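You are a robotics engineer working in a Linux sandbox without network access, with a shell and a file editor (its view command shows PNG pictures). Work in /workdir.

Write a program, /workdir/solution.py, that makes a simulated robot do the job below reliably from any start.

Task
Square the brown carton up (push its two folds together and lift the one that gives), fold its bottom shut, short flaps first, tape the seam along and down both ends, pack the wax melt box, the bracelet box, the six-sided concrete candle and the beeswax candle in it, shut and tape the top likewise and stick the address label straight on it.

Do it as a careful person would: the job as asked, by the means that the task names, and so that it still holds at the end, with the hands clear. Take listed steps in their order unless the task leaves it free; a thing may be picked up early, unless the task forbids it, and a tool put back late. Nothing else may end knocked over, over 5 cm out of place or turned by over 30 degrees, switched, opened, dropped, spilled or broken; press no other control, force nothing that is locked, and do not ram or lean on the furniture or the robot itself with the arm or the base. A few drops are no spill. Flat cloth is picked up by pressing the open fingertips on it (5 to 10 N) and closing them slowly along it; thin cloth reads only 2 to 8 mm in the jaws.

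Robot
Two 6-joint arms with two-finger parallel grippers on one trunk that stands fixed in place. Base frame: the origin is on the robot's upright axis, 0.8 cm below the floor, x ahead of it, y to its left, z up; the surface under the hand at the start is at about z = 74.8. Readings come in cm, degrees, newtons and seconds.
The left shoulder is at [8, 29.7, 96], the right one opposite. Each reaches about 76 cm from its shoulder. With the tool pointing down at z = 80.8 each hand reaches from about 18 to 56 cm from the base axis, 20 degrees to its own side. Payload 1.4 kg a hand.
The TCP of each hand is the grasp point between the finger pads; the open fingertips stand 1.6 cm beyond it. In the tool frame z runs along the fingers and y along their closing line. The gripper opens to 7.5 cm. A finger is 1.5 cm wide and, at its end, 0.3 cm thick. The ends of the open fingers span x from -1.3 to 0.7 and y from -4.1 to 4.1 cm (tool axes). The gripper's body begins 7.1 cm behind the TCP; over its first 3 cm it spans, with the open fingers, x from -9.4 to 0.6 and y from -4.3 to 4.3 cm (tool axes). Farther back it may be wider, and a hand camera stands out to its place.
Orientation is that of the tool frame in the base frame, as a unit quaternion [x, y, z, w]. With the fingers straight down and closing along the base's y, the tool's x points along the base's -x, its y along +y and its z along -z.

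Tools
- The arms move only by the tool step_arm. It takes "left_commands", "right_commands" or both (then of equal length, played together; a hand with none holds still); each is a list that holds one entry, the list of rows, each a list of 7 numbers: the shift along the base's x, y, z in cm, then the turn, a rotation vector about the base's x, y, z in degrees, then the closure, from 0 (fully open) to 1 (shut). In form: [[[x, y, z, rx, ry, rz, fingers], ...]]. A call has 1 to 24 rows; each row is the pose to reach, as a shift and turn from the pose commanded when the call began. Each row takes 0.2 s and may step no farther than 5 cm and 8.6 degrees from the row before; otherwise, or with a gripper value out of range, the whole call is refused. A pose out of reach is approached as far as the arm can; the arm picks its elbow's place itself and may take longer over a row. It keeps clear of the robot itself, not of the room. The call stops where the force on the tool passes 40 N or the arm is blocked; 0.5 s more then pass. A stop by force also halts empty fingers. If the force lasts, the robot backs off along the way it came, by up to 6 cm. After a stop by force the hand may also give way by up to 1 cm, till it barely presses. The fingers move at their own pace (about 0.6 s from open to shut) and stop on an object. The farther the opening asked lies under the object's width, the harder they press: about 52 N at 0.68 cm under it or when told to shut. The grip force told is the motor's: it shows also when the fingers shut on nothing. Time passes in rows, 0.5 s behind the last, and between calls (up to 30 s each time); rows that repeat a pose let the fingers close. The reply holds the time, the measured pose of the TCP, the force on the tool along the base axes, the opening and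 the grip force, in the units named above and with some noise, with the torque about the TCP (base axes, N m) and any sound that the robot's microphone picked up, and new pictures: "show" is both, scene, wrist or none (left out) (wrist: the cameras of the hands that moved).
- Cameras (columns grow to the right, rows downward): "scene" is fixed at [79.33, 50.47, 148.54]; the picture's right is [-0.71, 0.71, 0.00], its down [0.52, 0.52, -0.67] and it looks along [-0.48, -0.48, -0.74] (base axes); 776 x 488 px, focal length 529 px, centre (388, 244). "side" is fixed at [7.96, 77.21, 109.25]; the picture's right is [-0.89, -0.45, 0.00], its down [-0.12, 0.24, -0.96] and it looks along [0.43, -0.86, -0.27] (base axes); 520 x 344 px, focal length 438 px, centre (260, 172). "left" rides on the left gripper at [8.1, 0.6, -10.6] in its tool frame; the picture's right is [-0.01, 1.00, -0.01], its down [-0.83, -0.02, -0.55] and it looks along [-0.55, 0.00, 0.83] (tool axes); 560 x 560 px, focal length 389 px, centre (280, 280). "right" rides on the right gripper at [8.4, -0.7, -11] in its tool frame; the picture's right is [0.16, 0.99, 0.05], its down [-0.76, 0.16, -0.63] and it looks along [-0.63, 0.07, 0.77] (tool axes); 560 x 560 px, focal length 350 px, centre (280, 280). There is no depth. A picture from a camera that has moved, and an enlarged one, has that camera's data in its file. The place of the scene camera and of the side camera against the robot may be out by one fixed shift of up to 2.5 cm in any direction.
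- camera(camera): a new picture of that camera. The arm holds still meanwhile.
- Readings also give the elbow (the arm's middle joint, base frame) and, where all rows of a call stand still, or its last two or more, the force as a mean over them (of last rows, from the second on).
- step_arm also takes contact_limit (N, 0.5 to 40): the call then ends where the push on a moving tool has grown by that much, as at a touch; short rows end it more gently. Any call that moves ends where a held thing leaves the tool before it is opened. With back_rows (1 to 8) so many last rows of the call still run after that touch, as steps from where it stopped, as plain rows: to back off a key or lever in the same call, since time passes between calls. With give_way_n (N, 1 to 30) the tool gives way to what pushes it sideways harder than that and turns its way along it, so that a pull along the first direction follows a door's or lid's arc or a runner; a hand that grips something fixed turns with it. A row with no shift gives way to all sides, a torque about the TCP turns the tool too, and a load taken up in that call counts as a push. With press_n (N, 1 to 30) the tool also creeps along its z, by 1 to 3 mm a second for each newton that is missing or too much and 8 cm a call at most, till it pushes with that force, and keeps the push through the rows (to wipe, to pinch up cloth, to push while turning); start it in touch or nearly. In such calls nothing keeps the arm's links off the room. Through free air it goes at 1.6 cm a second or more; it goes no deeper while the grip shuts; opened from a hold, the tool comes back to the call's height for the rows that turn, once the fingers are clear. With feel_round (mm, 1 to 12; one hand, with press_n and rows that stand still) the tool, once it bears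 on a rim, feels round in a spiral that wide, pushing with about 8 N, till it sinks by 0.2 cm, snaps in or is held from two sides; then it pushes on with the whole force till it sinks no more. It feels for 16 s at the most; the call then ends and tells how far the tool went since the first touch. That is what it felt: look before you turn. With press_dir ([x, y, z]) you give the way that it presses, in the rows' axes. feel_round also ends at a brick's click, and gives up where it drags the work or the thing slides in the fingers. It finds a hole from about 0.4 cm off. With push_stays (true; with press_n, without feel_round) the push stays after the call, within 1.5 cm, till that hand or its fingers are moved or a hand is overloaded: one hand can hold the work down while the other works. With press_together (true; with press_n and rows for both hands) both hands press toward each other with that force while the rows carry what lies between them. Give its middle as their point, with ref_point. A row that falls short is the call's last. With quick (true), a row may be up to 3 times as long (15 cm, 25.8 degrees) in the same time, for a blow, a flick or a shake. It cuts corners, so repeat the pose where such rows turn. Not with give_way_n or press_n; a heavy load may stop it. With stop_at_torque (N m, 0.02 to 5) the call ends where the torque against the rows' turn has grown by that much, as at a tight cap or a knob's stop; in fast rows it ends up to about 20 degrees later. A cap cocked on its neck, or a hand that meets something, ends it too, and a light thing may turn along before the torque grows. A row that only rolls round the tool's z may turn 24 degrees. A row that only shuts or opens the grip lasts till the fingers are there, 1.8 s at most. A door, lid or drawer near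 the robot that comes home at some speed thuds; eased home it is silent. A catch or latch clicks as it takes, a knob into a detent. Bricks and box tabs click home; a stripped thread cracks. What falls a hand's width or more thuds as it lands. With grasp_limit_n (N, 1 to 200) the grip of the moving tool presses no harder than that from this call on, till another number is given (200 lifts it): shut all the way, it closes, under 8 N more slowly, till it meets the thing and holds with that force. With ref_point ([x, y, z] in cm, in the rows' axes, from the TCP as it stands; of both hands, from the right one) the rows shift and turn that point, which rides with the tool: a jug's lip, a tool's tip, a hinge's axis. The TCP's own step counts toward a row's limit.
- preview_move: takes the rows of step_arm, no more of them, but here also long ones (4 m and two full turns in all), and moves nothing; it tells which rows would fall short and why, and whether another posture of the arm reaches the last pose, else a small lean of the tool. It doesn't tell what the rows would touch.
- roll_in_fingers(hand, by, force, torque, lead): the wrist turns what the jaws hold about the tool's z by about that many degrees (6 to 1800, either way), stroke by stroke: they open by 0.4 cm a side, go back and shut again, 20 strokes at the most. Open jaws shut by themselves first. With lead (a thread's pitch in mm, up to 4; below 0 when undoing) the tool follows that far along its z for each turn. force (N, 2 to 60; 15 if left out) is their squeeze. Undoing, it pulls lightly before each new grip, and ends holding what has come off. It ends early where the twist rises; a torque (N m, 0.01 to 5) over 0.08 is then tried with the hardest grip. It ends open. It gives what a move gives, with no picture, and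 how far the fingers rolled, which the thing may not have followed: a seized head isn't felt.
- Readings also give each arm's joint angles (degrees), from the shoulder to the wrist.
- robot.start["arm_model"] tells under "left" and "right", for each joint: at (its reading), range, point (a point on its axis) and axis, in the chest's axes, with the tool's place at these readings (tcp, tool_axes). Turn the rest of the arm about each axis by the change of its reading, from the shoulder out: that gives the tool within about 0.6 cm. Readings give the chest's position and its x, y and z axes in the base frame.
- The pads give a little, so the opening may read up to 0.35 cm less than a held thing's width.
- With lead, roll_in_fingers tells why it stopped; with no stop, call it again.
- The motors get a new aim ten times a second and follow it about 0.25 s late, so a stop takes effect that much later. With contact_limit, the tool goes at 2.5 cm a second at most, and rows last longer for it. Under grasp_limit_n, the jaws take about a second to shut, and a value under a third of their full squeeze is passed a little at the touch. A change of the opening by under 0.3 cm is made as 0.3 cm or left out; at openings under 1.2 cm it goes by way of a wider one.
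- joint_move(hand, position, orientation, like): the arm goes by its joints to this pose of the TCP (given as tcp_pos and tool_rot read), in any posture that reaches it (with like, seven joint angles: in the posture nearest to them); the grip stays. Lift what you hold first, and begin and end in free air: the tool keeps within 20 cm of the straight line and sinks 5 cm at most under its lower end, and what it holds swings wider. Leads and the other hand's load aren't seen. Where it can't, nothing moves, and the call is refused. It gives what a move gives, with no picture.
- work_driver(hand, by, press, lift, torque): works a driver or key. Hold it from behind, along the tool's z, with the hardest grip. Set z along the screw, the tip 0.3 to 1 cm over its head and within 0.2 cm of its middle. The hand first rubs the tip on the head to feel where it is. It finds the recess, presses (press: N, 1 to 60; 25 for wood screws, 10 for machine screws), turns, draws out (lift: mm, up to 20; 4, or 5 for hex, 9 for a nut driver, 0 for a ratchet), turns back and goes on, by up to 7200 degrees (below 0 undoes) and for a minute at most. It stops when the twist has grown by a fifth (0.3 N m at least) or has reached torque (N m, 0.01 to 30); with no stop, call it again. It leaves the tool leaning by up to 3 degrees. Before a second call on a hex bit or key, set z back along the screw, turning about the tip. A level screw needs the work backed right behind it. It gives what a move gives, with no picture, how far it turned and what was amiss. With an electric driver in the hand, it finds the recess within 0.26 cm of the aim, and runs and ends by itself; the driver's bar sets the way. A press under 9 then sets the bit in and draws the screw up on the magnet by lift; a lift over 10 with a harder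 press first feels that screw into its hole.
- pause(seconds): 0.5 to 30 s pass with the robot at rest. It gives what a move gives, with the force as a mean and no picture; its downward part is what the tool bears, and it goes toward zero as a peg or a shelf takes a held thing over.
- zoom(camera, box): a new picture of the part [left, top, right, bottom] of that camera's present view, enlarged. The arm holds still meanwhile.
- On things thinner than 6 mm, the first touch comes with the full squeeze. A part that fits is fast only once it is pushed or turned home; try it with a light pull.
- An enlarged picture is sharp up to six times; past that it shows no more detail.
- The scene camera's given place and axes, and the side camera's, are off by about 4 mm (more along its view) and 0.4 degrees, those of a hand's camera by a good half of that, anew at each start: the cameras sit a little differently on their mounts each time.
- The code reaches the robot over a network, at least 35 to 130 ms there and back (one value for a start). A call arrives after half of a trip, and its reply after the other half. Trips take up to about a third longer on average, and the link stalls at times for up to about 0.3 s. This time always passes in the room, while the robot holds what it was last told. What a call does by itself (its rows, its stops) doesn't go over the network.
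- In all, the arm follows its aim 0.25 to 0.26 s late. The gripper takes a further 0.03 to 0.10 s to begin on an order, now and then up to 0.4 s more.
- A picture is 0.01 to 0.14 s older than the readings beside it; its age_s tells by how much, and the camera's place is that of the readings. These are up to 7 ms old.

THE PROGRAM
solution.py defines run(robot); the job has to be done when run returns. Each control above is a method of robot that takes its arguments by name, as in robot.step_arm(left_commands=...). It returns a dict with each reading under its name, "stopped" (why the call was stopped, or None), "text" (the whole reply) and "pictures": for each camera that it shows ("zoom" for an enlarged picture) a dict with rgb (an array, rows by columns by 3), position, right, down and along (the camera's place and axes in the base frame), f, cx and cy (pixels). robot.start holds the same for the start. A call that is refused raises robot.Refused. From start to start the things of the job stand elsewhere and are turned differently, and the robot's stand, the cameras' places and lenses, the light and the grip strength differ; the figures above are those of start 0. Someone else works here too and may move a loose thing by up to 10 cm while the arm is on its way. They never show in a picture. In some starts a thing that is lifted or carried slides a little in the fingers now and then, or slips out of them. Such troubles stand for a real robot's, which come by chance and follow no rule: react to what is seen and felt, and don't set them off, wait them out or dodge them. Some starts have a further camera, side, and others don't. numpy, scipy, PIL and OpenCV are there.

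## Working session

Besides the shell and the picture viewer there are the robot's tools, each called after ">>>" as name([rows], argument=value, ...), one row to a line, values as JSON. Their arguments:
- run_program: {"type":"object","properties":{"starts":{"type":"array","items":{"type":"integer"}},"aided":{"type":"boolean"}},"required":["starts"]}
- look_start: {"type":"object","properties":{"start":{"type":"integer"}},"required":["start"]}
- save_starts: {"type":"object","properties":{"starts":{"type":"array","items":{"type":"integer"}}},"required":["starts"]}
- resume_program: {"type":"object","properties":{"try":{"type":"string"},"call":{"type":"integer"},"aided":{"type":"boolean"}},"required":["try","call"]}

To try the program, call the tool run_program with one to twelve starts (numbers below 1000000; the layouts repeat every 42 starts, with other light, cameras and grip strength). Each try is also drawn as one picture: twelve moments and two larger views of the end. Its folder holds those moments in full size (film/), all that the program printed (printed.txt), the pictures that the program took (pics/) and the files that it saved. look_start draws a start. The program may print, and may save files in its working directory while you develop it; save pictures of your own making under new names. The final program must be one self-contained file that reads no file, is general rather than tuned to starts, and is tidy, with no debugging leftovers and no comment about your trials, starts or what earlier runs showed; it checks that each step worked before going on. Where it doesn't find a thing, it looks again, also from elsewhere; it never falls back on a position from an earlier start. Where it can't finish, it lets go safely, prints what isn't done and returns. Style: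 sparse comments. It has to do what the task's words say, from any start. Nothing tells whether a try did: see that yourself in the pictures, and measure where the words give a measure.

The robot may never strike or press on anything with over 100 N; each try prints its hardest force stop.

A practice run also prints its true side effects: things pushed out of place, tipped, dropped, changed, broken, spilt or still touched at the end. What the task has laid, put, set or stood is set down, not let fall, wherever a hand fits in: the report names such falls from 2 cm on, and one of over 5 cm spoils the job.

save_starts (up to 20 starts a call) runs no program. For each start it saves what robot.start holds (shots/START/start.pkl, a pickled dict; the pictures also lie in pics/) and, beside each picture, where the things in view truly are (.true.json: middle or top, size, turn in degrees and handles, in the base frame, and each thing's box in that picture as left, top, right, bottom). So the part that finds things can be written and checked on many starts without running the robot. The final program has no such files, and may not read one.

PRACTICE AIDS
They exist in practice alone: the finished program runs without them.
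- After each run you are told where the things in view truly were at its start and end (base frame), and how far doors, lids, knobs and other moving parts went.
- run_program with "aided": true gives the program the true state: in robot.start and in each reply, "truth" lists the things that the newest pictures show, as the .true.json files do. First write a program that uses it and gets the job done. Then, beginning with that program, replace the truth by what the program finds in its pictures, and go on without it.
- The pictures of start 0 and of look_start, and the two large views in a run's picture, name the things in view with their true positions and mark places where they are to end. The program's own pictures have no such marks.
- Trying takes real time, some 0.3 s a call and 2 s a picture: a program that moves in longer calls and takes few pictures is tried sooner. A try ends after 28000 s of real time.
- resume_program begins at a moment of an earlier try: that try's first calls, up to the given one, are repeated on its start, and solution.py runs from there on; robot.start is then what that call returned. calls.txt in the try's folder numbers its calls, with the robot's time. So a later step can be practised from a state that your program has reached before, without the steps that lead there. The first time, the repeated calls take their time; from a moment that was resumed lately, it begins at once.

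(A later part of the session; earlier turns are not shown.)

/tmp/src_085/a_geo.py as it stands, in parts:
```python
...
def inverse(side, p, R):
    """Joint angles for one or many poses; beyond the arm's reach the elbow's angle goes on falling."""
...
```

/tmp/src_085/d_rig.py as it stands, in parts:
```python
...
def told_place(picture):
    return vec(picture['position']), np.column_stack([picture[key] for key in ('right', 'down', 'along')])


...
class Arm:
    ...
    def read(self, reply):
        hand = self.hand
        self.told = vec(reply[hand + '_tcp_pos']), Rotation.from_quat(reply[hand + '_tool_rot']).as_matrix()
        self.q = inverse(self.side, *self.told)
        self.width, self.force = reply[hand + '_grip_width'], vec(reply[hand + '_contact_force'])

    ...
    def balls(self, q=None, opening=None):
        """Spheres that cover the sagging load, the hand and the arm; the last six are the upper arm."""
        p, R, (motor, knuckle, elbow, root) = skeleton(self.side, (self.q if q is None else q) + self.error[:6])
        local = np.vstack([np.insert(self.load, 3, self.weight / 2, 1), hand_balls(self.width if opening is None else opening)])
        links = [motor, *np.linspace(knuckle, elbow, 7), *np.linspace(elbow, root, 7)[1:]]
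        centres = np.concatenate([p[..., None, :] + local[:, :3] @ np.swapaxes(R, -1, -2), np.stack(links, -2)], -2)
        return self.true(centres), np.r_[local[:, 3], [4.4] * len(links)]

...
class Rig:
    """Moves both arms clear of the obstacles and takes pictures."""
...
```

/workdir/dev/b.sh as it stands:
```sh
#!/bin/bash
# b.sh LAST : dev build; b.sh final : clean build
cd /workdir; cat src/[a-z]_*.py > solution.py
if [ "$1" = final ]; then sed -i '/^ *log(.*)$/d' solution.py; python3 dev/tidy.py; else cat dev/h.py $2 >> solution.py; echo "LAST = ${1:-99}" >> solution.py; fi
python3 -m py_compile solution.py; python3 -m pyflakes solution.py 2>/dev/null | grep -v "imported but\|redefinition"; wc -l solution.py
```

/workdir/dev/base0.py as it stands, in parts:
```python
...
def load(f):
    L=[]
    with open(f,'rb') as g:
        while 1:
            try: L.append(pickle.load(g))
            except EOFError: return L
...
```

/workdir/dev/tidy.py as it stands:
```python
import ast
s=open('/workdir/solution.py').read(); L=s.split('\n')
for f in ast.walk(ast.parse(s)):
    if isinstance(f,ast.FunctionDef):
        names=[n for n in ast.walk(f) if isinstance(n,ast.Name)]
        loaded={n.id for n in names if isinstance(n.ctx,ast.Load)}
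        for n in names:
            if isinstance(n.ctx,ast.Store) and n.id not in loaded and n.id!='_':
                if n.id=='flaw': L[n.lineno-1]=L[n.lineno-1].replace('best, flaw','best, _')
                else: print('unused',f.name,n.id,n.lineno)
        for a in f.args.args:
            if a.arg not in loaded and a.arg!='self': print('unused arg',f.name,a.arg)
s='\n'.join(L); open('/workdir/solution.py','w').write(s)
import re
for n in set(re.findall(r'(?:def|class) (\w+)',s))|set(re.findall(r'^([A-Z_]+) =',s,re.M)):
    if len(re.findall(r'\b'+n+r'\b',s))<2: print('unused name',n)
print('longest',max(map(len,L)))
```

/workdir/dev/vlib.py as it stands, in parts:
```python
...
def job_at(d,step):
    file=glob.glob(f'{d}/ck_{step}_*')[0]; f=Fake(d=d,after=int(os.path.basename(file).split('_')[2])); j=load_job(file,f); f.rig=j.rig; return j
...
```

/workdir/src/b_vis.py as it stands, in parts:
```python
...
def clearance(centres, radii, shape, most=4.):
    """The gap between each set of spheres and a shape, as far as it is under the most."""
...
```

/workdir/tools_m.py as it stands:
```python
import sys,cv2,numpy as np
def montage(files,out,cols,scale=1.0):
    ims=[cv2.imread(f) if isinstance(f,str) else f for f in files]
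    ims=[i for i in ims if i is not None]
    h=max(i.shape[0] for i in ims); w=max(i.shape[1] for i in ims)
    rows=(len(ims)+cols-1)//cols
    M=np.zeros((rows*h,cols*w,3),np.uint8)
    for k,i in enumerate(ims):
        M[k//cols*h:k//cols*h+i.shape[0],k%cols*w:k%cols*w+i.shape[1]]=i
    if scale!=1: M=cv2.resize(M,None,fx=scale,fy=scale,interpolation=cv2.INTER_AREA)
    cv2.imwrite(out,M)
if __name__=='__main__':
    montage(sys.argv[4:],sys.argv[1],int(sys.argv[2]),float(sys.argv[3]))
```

View /tmp/o.png

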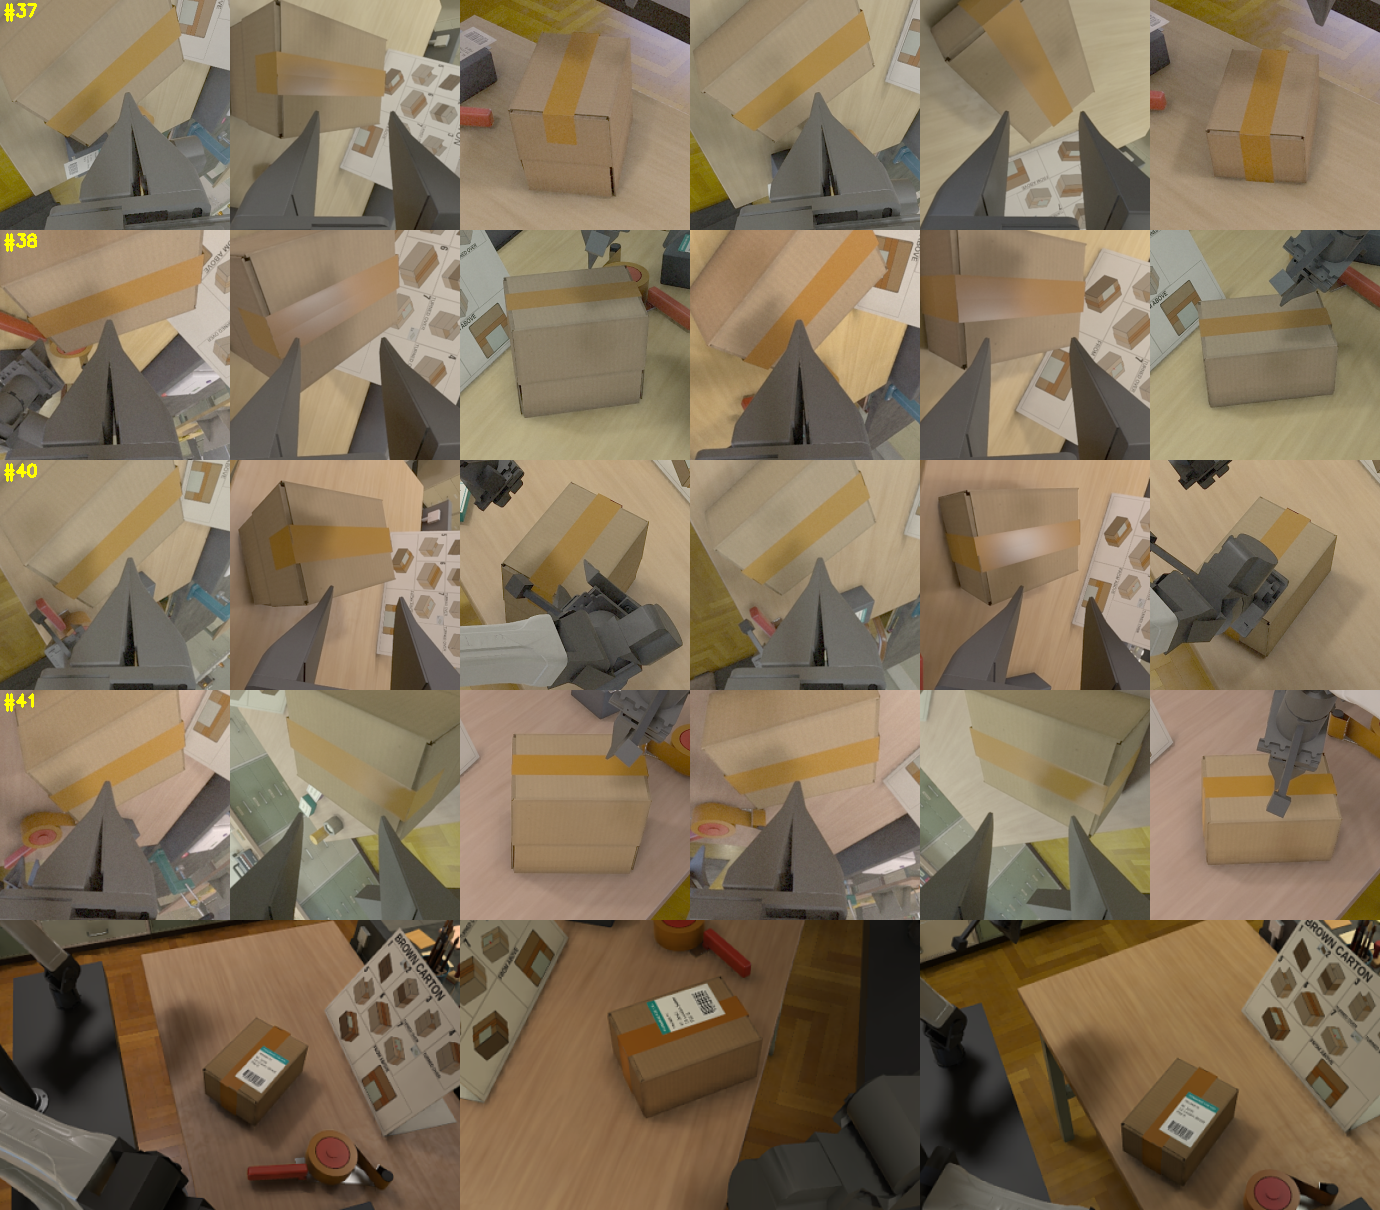

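```bash
cd /workdir; dev/b.sh 10; grep -l "robot's body" runs/0[6-8]*/log.txt | head -20; grep -h "robot's body" runs/0[6-8]*/log.txt | cut -c1-200 | head
```

```text
2484 solution.py
runs/071_start12/log.txt
498 1003s   roll:1684 !!STOP right hand out of reach, approached as far as the arm can: row 2 (row 2: the arm would meet the robot's body; short by 0.8 cm and 3.0 degrees) R[ 23.6 -18.2  95.7] F[ 0  2
498 1003s !!TROUBLE right hand out of reach, approached as far as the arm can: row 2 (row 2: the arm would meet the robot's body; short by 0.8 cm and 3.0 degrees)
<run_path>.Failed: right hand out of reach, approached as far as the arm can: row 2 (row 2: the arm would meet the robot's body; short by 0.8 cm and 3.0 degrees)
```

>>> run_program(starts=[39], aided=true)

```text
start 39: the program ran to its end; ended at 884 s after 446 calls; force stops 0; side effects: none; picture: runs/086_start39/film.png
truly, at the start (base frame, cm): brown carton middle [35.0, 12.6, 73.6], turned -80.0 degrees; wax melt box middle [41.4, 40.2, 74.8], turned -66.0 degrees; brown carton inside top [30.3, 11.7, 81.3], turned -80.0 degrees; bracelet box middle [21.7, 38.7, 75.0], turned 105.0 degrees; six-sided concrete candle middle [51.2, 31.7, 75.5], turned 98.0 degrees; beeswax candle middle [20.3, 29.5, 77.0], turned -80.0 degrees; address label middle [33.9, -44.8, 81.0], turned -122.0 degrees; brown carton back bottom flap middle [28.7, -3.8, 74.5], turned to 0.0 degrees (shut 90.0, open 0.0); brown carton front bottom flap middle [26.0, 10.9, 73.6], turned to 0.0 degrees (shut 90.0, open 0.0); brown carton left bottom flap middle [25.8, 14.0, 74.3], turned to 0.0 degrees (shut 90.0, open 0.0); brown carton right bottom flap middle [29.6, -6.7, 73.9], turned to -0.0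 degrees (shut 90.0, open 0.0); brown carton back wall middle [37.7, -2.1, 74.5], turned to 178.0 degrees (shut 90.0, open 0.0); brown carton left wall middle [34.4, 15.6, 74.3], turned to 2.0 degrees (shut 90.0, open 0.0); brown carton right wall middle [38.2, -5.1, 73.9], turned to 2.0 degrees (shut 90.0, open 0.0); brown carton left top flap middle [43.0, 17.1, 74.3], turned to 0.0 degrees (shut 90.0, open 0.0); brown carton back top flap middle [46.7, -0.5, 74.5], turned to 0.0 degrees (shut 90.0, open 0.0)
truly, at the end (base frame, cm): brown carton middle [34.7, 15.0, 78.9], turned 69.0 degrees; wax melt box middle [43.8, 18.2, 75.5], turned 69.0 degrees; brown carton inside top [41.8, 12.2, 74.2], turned 69.0 degrees; bracelet box middle [44.7, 18.1, 78.4], turned -109.0 degrees; six-sided concrete candle middle [40.7, 5.0, 76.2], turned 100.0 degrees; beeswax candle middle [40.4, 11.5, 77.6], turned 17.0 degrees; address label middle [33.9, -44.8, 81.0], turned -122.0 degrees; brown carton front top flap middle [34.7, 15.0, 88.1], turned to 0.2 degrees (shut 90.0, open 0.0); brown carton back top flap middle [49.1, 10.0, 88.1], turned to 0.9 degrees (shut 90.0, open 0.0); brown carton left top flap middle [37.0, -0.7, 85.7], turned to -61.5 degrees (shut 90.0, open 0.0); brown carton right top flap middle [46.9, 25.7, 85.6], turned to -63.1 degrees (shut 90.0, open 0.0); brown carton left wall middle [38.1, 2.5, 78.9], turned to 87.7 degrees (shut 90.0, open 0.0); brown carton back wall middle [49.2, 10.0, 78.9], turned to 92.3 degrees (shut 90.0, open 0.0); brown carton right wall middle [45.8, 22.4, 78.9], turned to 87.7 degrees (shut 90.0, open 0.0); brown carton front bottom flap middle [38.2, 13.6, 73.6], turned to 90.2 degrees (shut 90.0, open 0.0); brown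 carton left bottom flap middle [39.3, 6.1, 74.0], turned to 89.9 degrees (shut 90.0, open 0.0)
truly, parts that move: brown carton back bottom flap turns from 90 (shut) to 0 (open) degrees: 0 at the start, -11.5 to 90.4 on the way, 90.2 at the end; brown carton front bottom flap turns from 90 (shut) to 0 (open) degrees: 0 at the start, -8.1 to 90.4 on the way, 90.2 at the end; brown carton left bottom flap turns from 90 (shut) to 0 (open) degrees: 0 at the start, 0 to 148.5 on the way, 89.9 at the end; brown carton right bottom flap turns from 90 (shut) to 0 (open) degrees: -0 at the start, -0 to 152.6 on the way, 89.9 at the end; brown carton back wall turns from 90 (shut) to 0 (open) degrees: 178 at the start, 49.8 to 178 on the way, 92.3 at the end; brown carton left wall turns from 90 (shut) to 0 (open) degrees: 2 at the start, 2 to 130.2 on the way, 87.7 at the end; brown carton right wall turns from 90 (shut) to 0 (open) degrees: 2 at the start, 2 to 130.2 on the way, 87.7 at the end; brown carton left top flap turns from 90 (shut) to 0 (open) degrees: 0 at the start, -104.8 to 1.7 on the way, -61.5 at the end
cpu 80 s, 347 MB
```

```bash
cd /workdir; dev/l.sh 086 39 10 11 135 | grep -v "settle\|lower_into\|refine\|watch\|look:\|release\|stand_by" | sed 's/ C\[.*//' | head -42; sed -n '/^def hand_balls/,/^def /p' src/a_geo.py | head -30
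```

```text
323 671s == 10 pack
327 678s see wax melt box 0.8 [41.19 40.21 73.66 112.9 0. 0. 0.99] ERR[-0.2 0. 0.2] -1 k0.97
327 678s pack wax melt box [5.52 0. 0.7 180.] flaw 0.3 pick 0.0 [31. 31. 31. 29.] [0.92 0.9 0.88 1.81] 0.0 1.8838925710799101 0.0 6.0 2
328 684s pick:1211 L[40.6 41.9 80.2] F[-6 -3 1] w7.20 m26
329 684s see wax melt box 0.73 [41.29 40.22 73.66 113.07 0. 0. 0.99] ERR[-0.1 0. 0.2] -1 k0.97
329 684s see wax melt box 0.76 [41.22 40.25 73.66 113. 0. 0. 0.99] ERR[-0.2 0. 0.2] -1 k0.97
330 687s pick:1217 L[40.5 41.8 74.8] F[-1 0 3] w7.20 m26
330 687s down 0.07007211584190998
331 687s see wax melt box 0.64 [41.43 40.17 73.66 113.1 0. 0. 0.99] ERR[0. -0. 0.2] -1 k0.97
332 690s take:1180 L[40.4 41.8 74.7] F[4 2 1] w5.28 m26
333 692s pick:1222 L[40.5 41.8 80.4] F[3 1 -4] w5.28 m26
336 705s pack_one:2167 L[43.3 15.8 87.1] F[1 0 2] w5.28 m3
338 705s inhand wax melt box 0.65 [-0.3 -0.1 -0.1 -0. -1.5 0.8] ERR[-0. -0.1 0.] 19 k0.97
344 715s lag [0.03 0.29 0.47]
350 722s see wax melt box 0.75 [43.72 18.07 74.36 428.41 0. 0. 0.99] ERR[-0.1 -0.1 0.2] -1 k0.97
350 722s packed [5.86 0.36 0.7 360.2] [5.52 0. 0.7 180.]
353 726s see bracelet box 0.78 [21.35 38.7 73.66 104.34 0. 0. 0.99] ERR[-0.3 -0. 0.2] -1 k0.97
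353 726s pack bracelet box [5.86 -0.64 3.32 0.] flaw 2.5 pick 2.1 [27. 27. 22. 13.] [0.86 0.12 0.65 1.77] 5.0 0.8318811295913968 -10.0 
356 728s see bracelet box 0.78 [21.42 38.75 73.66 284. 0. 0. 0.99] ERR[-0.3 0. 0.2] -1 k0.97
356 728s shift bracelet box [28. 40. 73.66 285.] flaw 0.4 price 0.0 [6. 10. 10. 10.] 35.0 10.0 -1.8906389308895382
358 737s pick:1211 L[21.9 37.1 80.4] F[4 1 -2] w7.49 m10
359 737s see bracelet box 0.74 [21.45 38.72 73.66 283.31 0. 0. 0.99] ERR[-0.2 0. 0.2] -2 k0.97
359 737s see bracelet box 0.77 [21.4 38.75 73.66 283.77 0. 0. 0.99] ERR[-0.3 0. 0.2] -1 k0.97
360 740s pick:1217 L[21.6 37.1 75.] F[-1 2 2] w7.49 m6
360 740s down 0.06565596990843403
361 740s see bracelet box 0.65 [21.5 38.73 73.66 283.48 0. 0. 0.99] ERR[-0.2 0. 0.2] -2 k0.97
362 743s take:1180 L[21.8 37. 74.9] F[3 1 1] w5.83 m6
363 744s pick:1222 L[21.8 37. 80.9] F[0 2 -3] w5.83 m11
364 746s put:1252 L[28.4 38.1 80.] F[-5 0 0] w5.83 m10
365 746s inhand bracelet box 0.49 [0. -0.1 -0. -0.7 -0.1 0.3] ERR[-0.1 0.2 0.] -16 k0.97
366 748s put:1254 L[28. 38. 75.2] F[-2 -1 6] w5.83 m10
368 751s put:1256 L[28.4 38.1 80.3] F[0 1 -4] w7.46 m10
371 753s see bracelet box 0.76 [27.78 39.73 73.66 285.04 0. 0. 0.99] ERR[-0.1 0. 0.2] 0 k0.97
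371 753s pack bracelet box [5.86 -0.64 3.32 0.] flaw 1.7 pick 0.0 [28. 28. 22. 14.] [0.6 0.33 0.65 1.77] 0.0 0.0 0.0 0.0 -2.3
372 757s pick:1211 L[27.7 39.4 80.5] F[2 1 1] w7.46 m16
373 757s see bracelet box 0.75 [27.77 39.64 73.66 284.94 0. 0. 0.99] ERR[-0.1 -0.1 0.2] -0 k0.97
373 757s see bracelet box 0.76 [27.74 39.7 73.66 285.02 0. 0. 0.99] ERR[-0.2 -0. 0.2] 0 k0.97
374 760s pick:1217 L[27.7 39.4 75.] F[0 0 2] w7.46 m12
374 760s down 0.00795141348275763
375 760s see bracelet box 0.74 [27.87 39.68 73.66 284.81 0. 0. 0.99] ERR[-0. -0. 0.2] -0 k0.97
376 763s take:1180 L[27.7 39.5 75.] F[-2 -2 1] w5.54 m12
377 764s pick:1222 L[27.8 39.5 80.9] F[0 -1 -5] w5.54 m17
def hand_balls(opening):
    """Spheres (x, y, z, radius) in the tool frame that cover the fingers, body and camera."""
    balls = [(x, side * (opening / 2 + r), z, r)
             for side in (-1, 1)
             for z, back, r in ((1.3, -1.1, .25), (0, -2.1, .5), (-1.5, -3, .75), (-3, -4.4, 1), (-4.6, -7, 1.15))
             for x in np.linspace(back, .6 - r, 2 + int(-back / 2))]
    balls += [(x, y, -6.7, 1.5) for x in (-8.4, -5.9, -3.4, -.9)
              for y in np.linspace(-1, 1, 4) * max(2.7, opening / 2 + 1.2)]
    balls += [(-4.4, 0, z, 2.9) for z in (-10, -13, -16, -19)]
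    balls += [(x, 0, -12, .6) for x in (0, 2, 4, 6)] + [(8.5, 0, -11.5, 1.9)]
    return vec(balls)
```

```bash
cd /workdir; sed -n '335,385p' runs/085_start39/calls.txt | awk '{printf "%s:%s ", $1, substr($4,1,2)}'; echo; cat > /tmp/b39.py <<'E'
exec(open('/workdir/dev/vlib.py').read())
j=job_at('/workdir/runs/086_start39',10); a=j.left
for n in (349,351,352,367,368,384,401,418):
    try: p=json.load(open(f'/workdir/runs/085_start39/pics/{n}_left.json'))
    except: continue
    eye,ax=told_place(p); R=ax@a.mount[1].T; P=eye-R@a.mount[0]
    o=[]
    for dz in (0,2,3,4,5.5):
        q=inverse(1,P-dz*Z,R); c,r=a.balls(q,7.5); g=[clearance(c[k:k+1],r[k:k+1],Rig.BODY) for k in range(len(c)-6)]; k=np.argmin(g)
        e=a.error.copy(); a.error=0*e; c0,_=a.balls(q,7.5); a.error=e
        o.append('%.1f(raw %.1f) b%d %s'%(g[k],clearance(c0[:-6],r[:-6],Rig.BODY),k-len(c),c[k].round(1)))
    print(n,P.round(1),'z',R[:,2].round(2),'x',R[:,0].round(2),'\n   ',' | '.join(o))
print(a.error[:9])
E
python3 /tmp/b39.py
```

```text
335:st 336:st 337:st 338:st 339:jo 340:st 341:ca 342:st 343:ca 344:zo 345:st 346:st 347:ca 348:zo 349:st 350:ca 351:st 352:st 353:st 354:st 355:st 356:jo 357:st 358:ca 359:st 360:ca 361:zo 362:st 363:st 364:ca 365:zo 366:st 367:ca 368:st 369:st 370:st 371:st 372:st 373:jo 374:st 375:ca 376:st 377:ca 378:zo 379:st 380:st 381:ca 382:zo 383:st 384:ca 385:st 
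351 [40.4 41.7 81.8] z [-0.03  0.02 -1.  ] x [ 0.39 -0.92 -0.03] 
    4.0(raw 4.0) b-73 [43.7 44.3 80.5] | 4.0(raw 4.0) b-73 [43.8 44.3 78.5] | 4.0(raw 4.0) b-73 [43.8 44.3 77.5] | 4.0(raw 4.0) b-73 [43.8 44.3 76.5] | 4.0(raw 4.0) b-73 [43.8 44.3 75. ]
384 [36.6 23.1 97.4] z [ 0.34 -0.36 -0.87] x [ 0.43  0.88 -0.19] 
    4.0(raw 4.0) b-73 [33.3 22.7 94.9] | 4.0(raw 4.0) b-73 [33.3 22.7 92.9] | 4.0(raw 4.0) b-73 [33.3 22.7 91.9] | 4.0(raw 4.0) b-73 [33.3 22.7 90.9] | 4.0(raw 4.0) b-73 [33.3 22.7 89.4]
[-0.07  0.11 -0.03 -0.79 -1.19 -0.84 -0.3   0.24 -0.02]
```

```bash
cd /workdir && ls src dev runs | head -150 && wc -l src/*.py && cat dev/b.sh
```

```text
dev:
b.sh
base0.py
e1.py
e10.py
e11.py
e12.py
e13.py
e14.py
e15.py
e16.py
e17.py
e18.py
e19.py
e2.py
e20.py
e21.py
e22.py
e3.py
e4.py
e5.py
e6.py
e7.py
e8.py
e9.py
ed.py
ends.py
f.sh
flap.py
geo.py
gunhand.py
gunset.py
h.py
kin.py
l.sh
lab.py
lane.py
lay.py
lg.py
m1.py
m2.py
mk.sh
near.py
ortho.py
p1.py
p2.py
p3.py
roll.py
s.sh
s2.sh
slide.py
t.sh
t1.py
t2.py
t3.py
t4.py
t5.py
t6.py
t7.py
t8.py
tabs.py
tidy.py
tr.py
v.py
vlib.py
x1.py
x_fric.py

runs:
002_start8
003_start8
004_start11
005_start1
006_start1
007_start1
008_start1
009_start14
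010_start14
011_start14
012_start14
013_start14
014_start12
015_start14
016_start14
017_start12
018_start12
019_start12
020_start0
021_start0
022_start0
023_start0
024_start0
025_start0
026_start0
027_start0
028_start0
029_start0
030_start0
031_start0
032_start0
033_start0
034_start0
035_start0
036_start0
037_start0
038_start0
039_start0
040_start0
041_start0
042_start0
043_start0
044_start0
045_start0
046_start0
047_start0
048_start0
049_start0
050_start0
051_start0
052_start0
053_start0
054_start1
054_start12
054_start19
054_start3
054_start7
054_start8
055_start0
056_start0
057_start12
057_start15
057_start16
057_start19
057_start2
057_start3
057_start4
057_start6
057_start7
057_start9
058_start16
058_start2
058_start4
058_start6
058_start9
059_start2
060_start16
060_start2
060_start4
060_start6
060_start9
   148 src/a_geo.py
   268 src/b_vis.py
   102 src/c_models.py
   331 src/d_rig.py
   254 src/e_survey.py
   262 src/f_goods.py
   469 src/g_carton.py
   214 src/h_tape.py
   250 src/i_pack.py
   102 src/y_run.py
  2400 total
#!/bin/bash
# b.sh LAST : dev build; b.sh final : clean build
cd /workdir; cat src/[a-z]_*.py > solution.py
if [ "$1" = final ]; then sed -i '/^ *log(.*)$/d' solution.py; python3 dev/tidy.py; else cat dev/h.py $2 >> solution.py; echo "LAST = ${1:-99}" >> solution.py; fi
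python3 -m py_compile solution.py; python3 -m pyflakes solution.py 2>/dev/null | grep -v "imported but\|redefinition"; wc -l solution.py
```

```bash
cd /workdir && cat src/d_rig.py
```

```text
# ---------------------------------------------------------------- the robot

# How far the truth may lie from the readings: joint zeros, TCP shift, base tilt, camera shift, camera turn.
ARM_ERROR = vec(.6, .6, .8, 3.2, 2.2, 3., .3, .3, .3, .4, .4, .4, .25, .25, .4, .25, .25, .25)
SCENE_ERROR = vec(1.4, 1.4, 1.4, .4, .4, .4)
VIEW_SPREAD = vec(.15, .15, .15, .3, .3, .3)
LEANS = np.stack(grid(*[range(-18, 19, 3)] * 3), -1)
Order = namedtuple('Order', 'p R grip')


def lack(value, wanted):
    """A cost that is 0 where the value is ample and 3 where it is nil."""
    return 3 * np.maximum(0, 1 - value / wanted) ** 2


def told_place(picture):
    return vec(picture['position']), np.column_stack([picture[key] for key in ('right', 'down', 'along')])


def row_named(text):
    return int(re.search(r'row (\d+)', text)[1])


class Arm:
    """Translates between true poses on one side and readings and orders on the other."""

    def __init__(self, hand, start):
        self.hand, self.side = hand, 1 if hand == 'left' else -1
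        self.error = 0 * ARM_ERROR
        self.read(start)
        p, R = self.told
        self.order, self.adrift, self.idle = Order(p, R, 0), False, False
        eye, axes = told_place(start['pictures'][hand])
        self.mount = (eye - p) @ R, R.T @ axes
        self.let_go()

    def read(self, reply):
        hand = self.hand
        self.told = vec(reply[hand + '_tcp_pos']), Rotation.from_quat(reply[hand + '_tool_rot']).as_matrix()
        self.q = inverse(self.side, *self.told)
        self.width, self.force = reply[hand + '_grip_width'], vec(reply[hand + '_contact_force'])

    def carry(self, shape, weight=0.):
        p, R = self.pose()
        self.load, self.weight = (corners(shape) - p) @ R, weight

    def let_go(self):
        self.load, self.weight = np.zeros((0, 3)), 0.

    def assume(self, error):
        """The TCP's shift is that in the middle of the work space, which fixes the shift of the base."""
        middle = vec(43, 27 * self.side, 92)
        self.error = error.copy()
        self.error[6:9] += middle + error[6:9] - self.point(ZERO, inverse(self.side, middle, frame(-Z, Y)))

    def true(self, points):
        return (points - shoulder(self.side)) @ turn(-self.error[9:12]) + shoulder(self.side) + self.error[6:9]

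    def pose(self, q=None):
        p, R, _ = skeleton(self.side, (self.q if q is None else q) + self.error[:6])
        return self.true(p), turn(self.error[9:12]) @ R

    def point(self, by=TIP, q=None):
        p, R = self.pose(q)
        return p + R @ by

    def camera(self, q=None):
        p, R = self.pose(q)
        offset, axes = twisted(self.mount, self.error[12:])
        return p + R @ offset, R @ axes

    def joints(self, point, R, by=TIP):
        """The joint readings at which the tool's point `by` truly is at the given point."""
        tilt, base = turn(self.error[9:12]), shoulder(self.side)
        return inverse(self.side, (point - R @ by - base - self.error[6:9]) @ tilt + base, tilt.T @ R) - self.error[:6]

    def at(self, q, grip=None):
        return Order(*skeleton(self.side, np.clip(q, JOINT_LOW - 3.5, JOINT_HIGH + 3.5))[:2], grip)

    def to(self, point, R, grip=None, force=ZERO, by=TIP):
        """The order under which the soft joints bear the load and push with the force at that pose."""
        q = self.joints(point, R, by)
        if margin(q) < -2:
            options = self.joints(point, turn(LEANS) @ R, by)
            q = options[np.argmin(norm(LEANS, axis=1) - 5 * np.minimum(margin(options), -2))]
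        nudged = q + np.degrees(1e-4) * np.eye(6)
        torque = (self.point(by, nudged) - self.point(by, q)) @ force
        if self.weight:
            middle = self.load.mean(0)
            torque += (self.point(middle, nudged) - self.point(middle, q))[:, 2] * self.weight
        return self.at(q + 1e4 * torque / JOINT_STIFFNESS, grip)

    def shifted(self, shift, grip=None):
        return Order(self.order.p + shift, self.order.R, grip)

    def balls(self, q=None, opening=None):
        """Spheres that cover the sagging load, the hand and the arm; the last six are the upper arm."""
        p, R, (motor, knuckle, elbow, root) = skeleton(self.side, (self.q if q is None else q) + self.error[:6])
        local = np.vstack([np.insert(self.load, 3, self.weight / 2, 1), hand_balls(self.width if opening is None else opening)])
        links = [motor, *np.linspace(knuckle, elbow, 7), *np.linspace(elbow, root, 7)[1:]]
        centres = np.concatenate([p[..., None, :] + local[:, :3] @ np.swapaxes(R, -1, -2), np.stack(links, -2)], -2)
        return self.true(centres), np.r_[local[:, 3], [4.4] * len(links)]

    def distance(self, centres, radii):
        """From one set of spheres, or from each of many."""
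        own, sizes = self.balls()
        gaps = np.full(centres.shape[:-1], 99.)
        near = ((centres > own.min(0) - 16) & (centres < own.max(0) + 16)).all(-1)
        gaps[near] = (cdist(centres[near], own) - sizes).min(1)
        return (gaps - radii).min(-1)


class Rig:
    """Moves both arms clear of the obstacles and takes pictures."""

    BODY = [cuboid(-20, 16.3, -42, 42, 60, 89.3), column(-3, 0, 6, 89, 170, 6)]
    WALLS = [cuboid(-60, 90, 78, 99, 60, 170), cuboid(-60, 90, -99, -78, 60, 170)]

    def __init__(self, robot, obstacles):
        self.robot, self.obstacles = robot, obstacles
        self.left, self.right = self.arms = [Arm(hand, robot.start) for hand in ('left', 'right')]
        self.scene_picture, self.scene_error = robot.start['pictures']['scene'], 0 * SCENE_ERROR
        self.random, self.attempt, self.heard = np.random.default_rng(0), 0, ''

    @property
    def troubles(self):
        return Failed, ValueError, self.robot.Refused

    def other(self, arm):
        return self.right if arm is self.left else self.left

    def call(self, tool, **arguments):
        reply = getattr(self.robot, tool)(**arguments)
        for arm in self.arms:
            if arm.hand + '_tcp_pos' in reply:
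                arm.read(reply)
        self.heard += str(reply.get('heard', ''))
        return reply

    def wait(self, seconds):
        self.call('pause', seconds=seconds)

    def move(self, paths, speed=3., swing=7., rest=1, **options):
        """Plays the arms' lists of orders together, at so many cm and degrees a row."""
        rows = {arm: [arm.order] for arm in paths}
        for arm in paths:
            arm.idle = False
        for goals in zip(*paths.values()):
            legs = [(own, own[-1], goal, turn_of(goal.R @ own[-1].R.T)) for own, goal in zip(rows.values(), goals)]
            count = 1 + int(max(max(norm(b.p - a.p) / speed, norm(w) / swing) for _, a, b, w in legs))
            for own, a, b, w in legs:
                own += [Order(a.p + f * (b.p - a.p), turn(f * w) @ a.R, a.grip if b.grip is None else b.grip)
                        for f in np.arange(1, count + 1) / count]
        rows = {arm: own[1:] + own[-1:] * rest for arm, own in rows.items()}
        shortfall = 0
        while any(rows.values()):
            waiting = {arm: arm.told for arm in self.arms if arm not in rows}
            reply = self.call('step_arm', **options, **{
                arm.hand + '_commands': [[np.r_[p - arm.order.p, turn_of(R @ arm.order.R.T), grip].tolist()
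                                          for p, R, grip in own[:24]]] for arm, own in rows.items()})
            stop, short, done = reply['stopped'], ''.join(reply[key] for key in reply if 'out of reach' in key), 24
            if stop and 'measured' in stop:
                for arm, told in waiting.items():
                    arm.order, arm.adrift = Order(*told, arm.order.grip), True
            if stop and 'left the tool' in stop and not any(len(arm.load) for arm in rows):
                for arm, own in rows.items():
                    arm.order, arm.adrift = Order(*arm.told, own[:24][-1].grip), True
                return self.move({arm: own[row_named(stop) - 1:] for arm, own in rows.items()}, speed, swing, 0, **options)
            if short and not stop:
                done, shortfall = row_named(short), shortfall + 1
                stop = short if shortfall > 3 else None
            for arm, own in rows.items():
                arm.order = Order(*arm.told, own[:24][-1].grip) if stop else own[:done][-1]
                arm.adrift |= bool(stop or short) or 'press_n' in options
            if stop:
                raise Failed(stop)
            rows = {arm: own[done:] for arm, own in rows.items()}

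    def grip(self, arm, closure, force=200):
        self.move({arm: [arm.shifted(ZERO, closure)]}, rest=0, grasp_limit_n=force)

    def gap(self, arm, q, opening=None, shape=None, alone=False):
        """Clearance of one or many postures from the obstacles and the other arm."""
        centres, radii = arm.balls(q, opening)
        shape = self.BODY + self.WALLS + (self.obstacles() if shape is None else shape)
        gap = clearance(centres[..., :-6, :], radii[:-6], shape)
        camera, upper_arm = centres[..., -15:-14, :], centres[..., -7:, :]
        gap = np.minimum(gap, norm(camera - upper_arm, axis=-1).min(-1) - 7)
        return gap if alone else np.minimum(gap, self.other(arm).distance(centres, radii) - 2)

    def make_way(self, arm, orders):
        """Takes the other hand away if it has only been looking and the orders lead near it."""
        other = self.other(arm)
        if other.idle and min(other.distance(*arm.balls(inverse(arm.side, *order[:2]))) for order in orders) < 7:
            self.stand_by(other)

    def choose(self, series, cost, room=2.5, **options):
        """Index and flaw of the best of many series of postures: cheap, clear of things, off the joints' ends."""
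        series = {arm: q.reshape(len(cost), -1, 6) for arm, q in series.items()}
        flaw = sum(lack(margin(q).min(1), 10) for q in series.values())
        cost = cost + self.random.uniform(0, self.attempt / 2, len(cost))
        best, total = None, np.inf
        for batch in np.array_split(np.argsort(cost + flaw), 1 + len(cost) // 60):
            if (cost + flaw)[batch[0]] >= total:
                break
            for arm, q in series.items():
                flaw[batch] += lack(self.gap(arm, q[batch], **options).min(1), room)
            k = batch[np.argmin((cost + flaw)[batch])]
            if (cost + flaw)[k] < total:
                best, total = k, (cost + flaw)[k]
        return best, flaw[best]

    def route(self, arm, start, goal, opening, count=8):
        """Postures from start to goal, by a roadmap whose links are checked as they are needed."""
        ends, weights = vec(start, goal), vec(1, 1, 1, .6, .6, .4)
        tight = self.gap(arm, ends, opening)

        def shortfall(q):
            need = np.minimum((tight + .1 * cdist(q * weights, ends * weights)).min(1), 3) - .5
            return np.maximum(0, need - self.gap(arm, q, opening))

        p, R = arm.pose(ends)
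        nodes = [arm.joints(p + up * Z - back * R[..., 2], R, ZERO) for up in (0, 5, 12) for back in (0, 5, 12)][1:]
        nodes += [middle + self.random.normal(0, size, (count, 6)) / weights
                  for middle in (start, goal, ends.mean(0)) for size in (8, 18, 35)]
        nodes = np.vstack(nodes)
        nodes = np.vstack([ends, nodes[(margin(nodes) > 3) & (shortfall(nodes) == 0)]])
        lengths = cdist(nodes * weights, nodes * weights)
        costs, lacks = lengths + 10, {}
        while True:
            before = shortest_path(costs, indices=1, return_predecessors=True)[1]
            way = [0]
            while way[-1] != 1:
                way.append(before[way[-1]])
            links = [tuple(sorted(link)) for link in zip(way, way[1:])]
            if all(link in lacks for link in links):
                break
            for i, j in set(links) - set(lacks):
                lacks[i, j] = shortfall(np.linspace(nodes[i], nodes[j], 3 + int(lengths[i, j] / 3))).max()
                costs[i, j] = costs[j, i] = costs[i, j] + 200 * lacks[i, j]
        worst = max(lacks[link] for link in links)
        log(*['tight route', worst, tight, count] * int(worst > .7))
        if worst > .7 and count < 40:
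            return self.route(arm, start, goal, opening, count + 16)
        if worst > 2.2:
            raise Failed(f'no free way for the {arm.hand} arm')
        return nodes[way]

    def travel(self, arm, order, pace=1.):
        """Takes the arm through free air to the order."""
        if arm.adrift:
            with suppress(self.robot.Refused):
                self.call('joint_move', hand=arm.hand, position=arm.order.p.tolist(),
                          orientation=Rotation.from_matrix(arm.order.R).as_quat().tolist())
                arm.adrift = False
        opening = arm.width if order.grip is None else max(arm.width, 7.5 * (1 - order.grip))
        way = self.route(arm, inverse(arm.side, *arm.order[:2]), inverse(arm.side, *order[:2]), opening)
        orders = []
        for a, b in zip(way, way[1:]):
            p, R, _ = skeleton(arm.side, np.linspace(a, b, 11))
            rate = max(norm(np.diff(p, axis=0), axis=1).max() / 4.4, norm(turn_of(R[1:] @ R[:-1].mT), axis=1).max() / 8)
            orders += [arm.at(q, order.grip) for q in np.linspace(a, b, 2 + int(10 * rate / pace))]
        self.move({arm: orders[1:]}, 4.8, 8.4)

    def stand_by(self, arm):
        """Puts the hand up at its own side, out of the other one's way and of the scene camera's sight."""
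        swing, eye = arm.side * np.arange(30, 91, 10), told_place(self.scene_picture)[0]
        q = arm.joints(shoulder(arm.side) + 25 * toward(swing) + 5 * Z, leaning(25, swing, swing))
        centres, radii = arm.balls(q, 7.5)
        sights = unit(np.stack(grid(range(32, 62, 6), range(-18, 22, 6), (76, 88)), -1) - eye)
        hiding = (norm(np.cross(sights[:, None, None], centres - eye), axis=-1) < radii + 1).any(-1).mean(0)
        order = arm.at(q[np.argmin(hiding + abs(swing) / 500)])
        if norm(order.p - arm.order.p) > 2:
            self.travel(arm, order)

    def masks(self, riding=None):
        result = []
        for arm in self.arms:
            centres, radii = (values[len(arm.load):] for values in arm.balls())
            result.append((centres, radii * 1.3 + .1 if arm is riding else radii + .6))
        return result

    def view(self, arm):
        picture = self.call('camera', camera=arm.hand)['pictures'][arm.hand]
        view, q = View(picture, arm.camera(), VIEW_SPREAD, self.masks(arm)), arm.q
        view.locate = lambda: arm.camera(q)
        return view

    def scene(self, target, radius):
        """The scene camera's view of a ball round the target."""
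        whole = self.scene_picture

        def locate():
            return twisted(told_place(whole), self.scene_error)

        d = (target - locate()[0]) @ locate()[1]
        size = vec(whole['rgb'].shape[1::-1])
        half = size / 2 * np.clip(2 * radius * whole['f'] / d[2] / size[1], .2, 1)
        middle = np.clip(size / 2 + whole['f'] * d[:2] / d[2], half, size - half)
        box = np.r_[middle - half, middle + half].round().astype(int).tolist()
        view = View(self.call('zoom', camera='scene', box=box)['pictures']['zoom'], locate(),
                    vec(.3, .3, .3, .05, .05, .05), self.masks())
        view.locate = locate
        return view

    def look(self, arm, target, distance=32., slope=55., bearing=None, unlike=()):
        """A hand camera's view of the target, from about that far, that steeply and along that bearing."""
        count = 4000
        far, steep = distance * self.random.uniform(.75, 1.5, count), slope + self.random.uniform(-25, 25, count)
        ahead = heading(target - shoulder(arm.side)) + self.random.normal(0, 70, count)
        sight = toward(ahead) * cos(steep)[:, None] - np.outer(sin(steep), Z)
        eyes = target - far[:, None] * sight
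        R = frame(sight, self.random.normal(size=(count, 3))) @ turn(-13 * X) @ arm.mount[1].T
        q = arm.joints(eyes, R, arm.mount[0])
        cost = norm(q - arm.q, axis=1) / 70 + (4 * np.log(far / distance)) ** 2 + ((steep - slope) / 20) ** 2
        if bearing is not None:
            cost += (wrap(ahead - bearing) / 35) ** 2
        for earlier in unlike:
            cost += 6 * np.exp(-norm(q - earlier, axis=1) / 70)
        centres, radii = self.other(arm).balls()
        along = np.clip(sight @ (target - centres).T, 8, far[:, None])
        beside = norm(target - centres - along[..., None] * sight[:, None], axis=2) - radii
        cost += np.maximum(0, 7 - beside.min(1)) / 2
        best, flaw = self.choose({arm: q}, cost, room=4)
        if flaw > 2:
            raise Failed(f'the {arm.hand} camera finds no viewpoint')
        self.travel(arm, arm.at(q[best]))
        arm.idle = True
        return self.view(arm)
```

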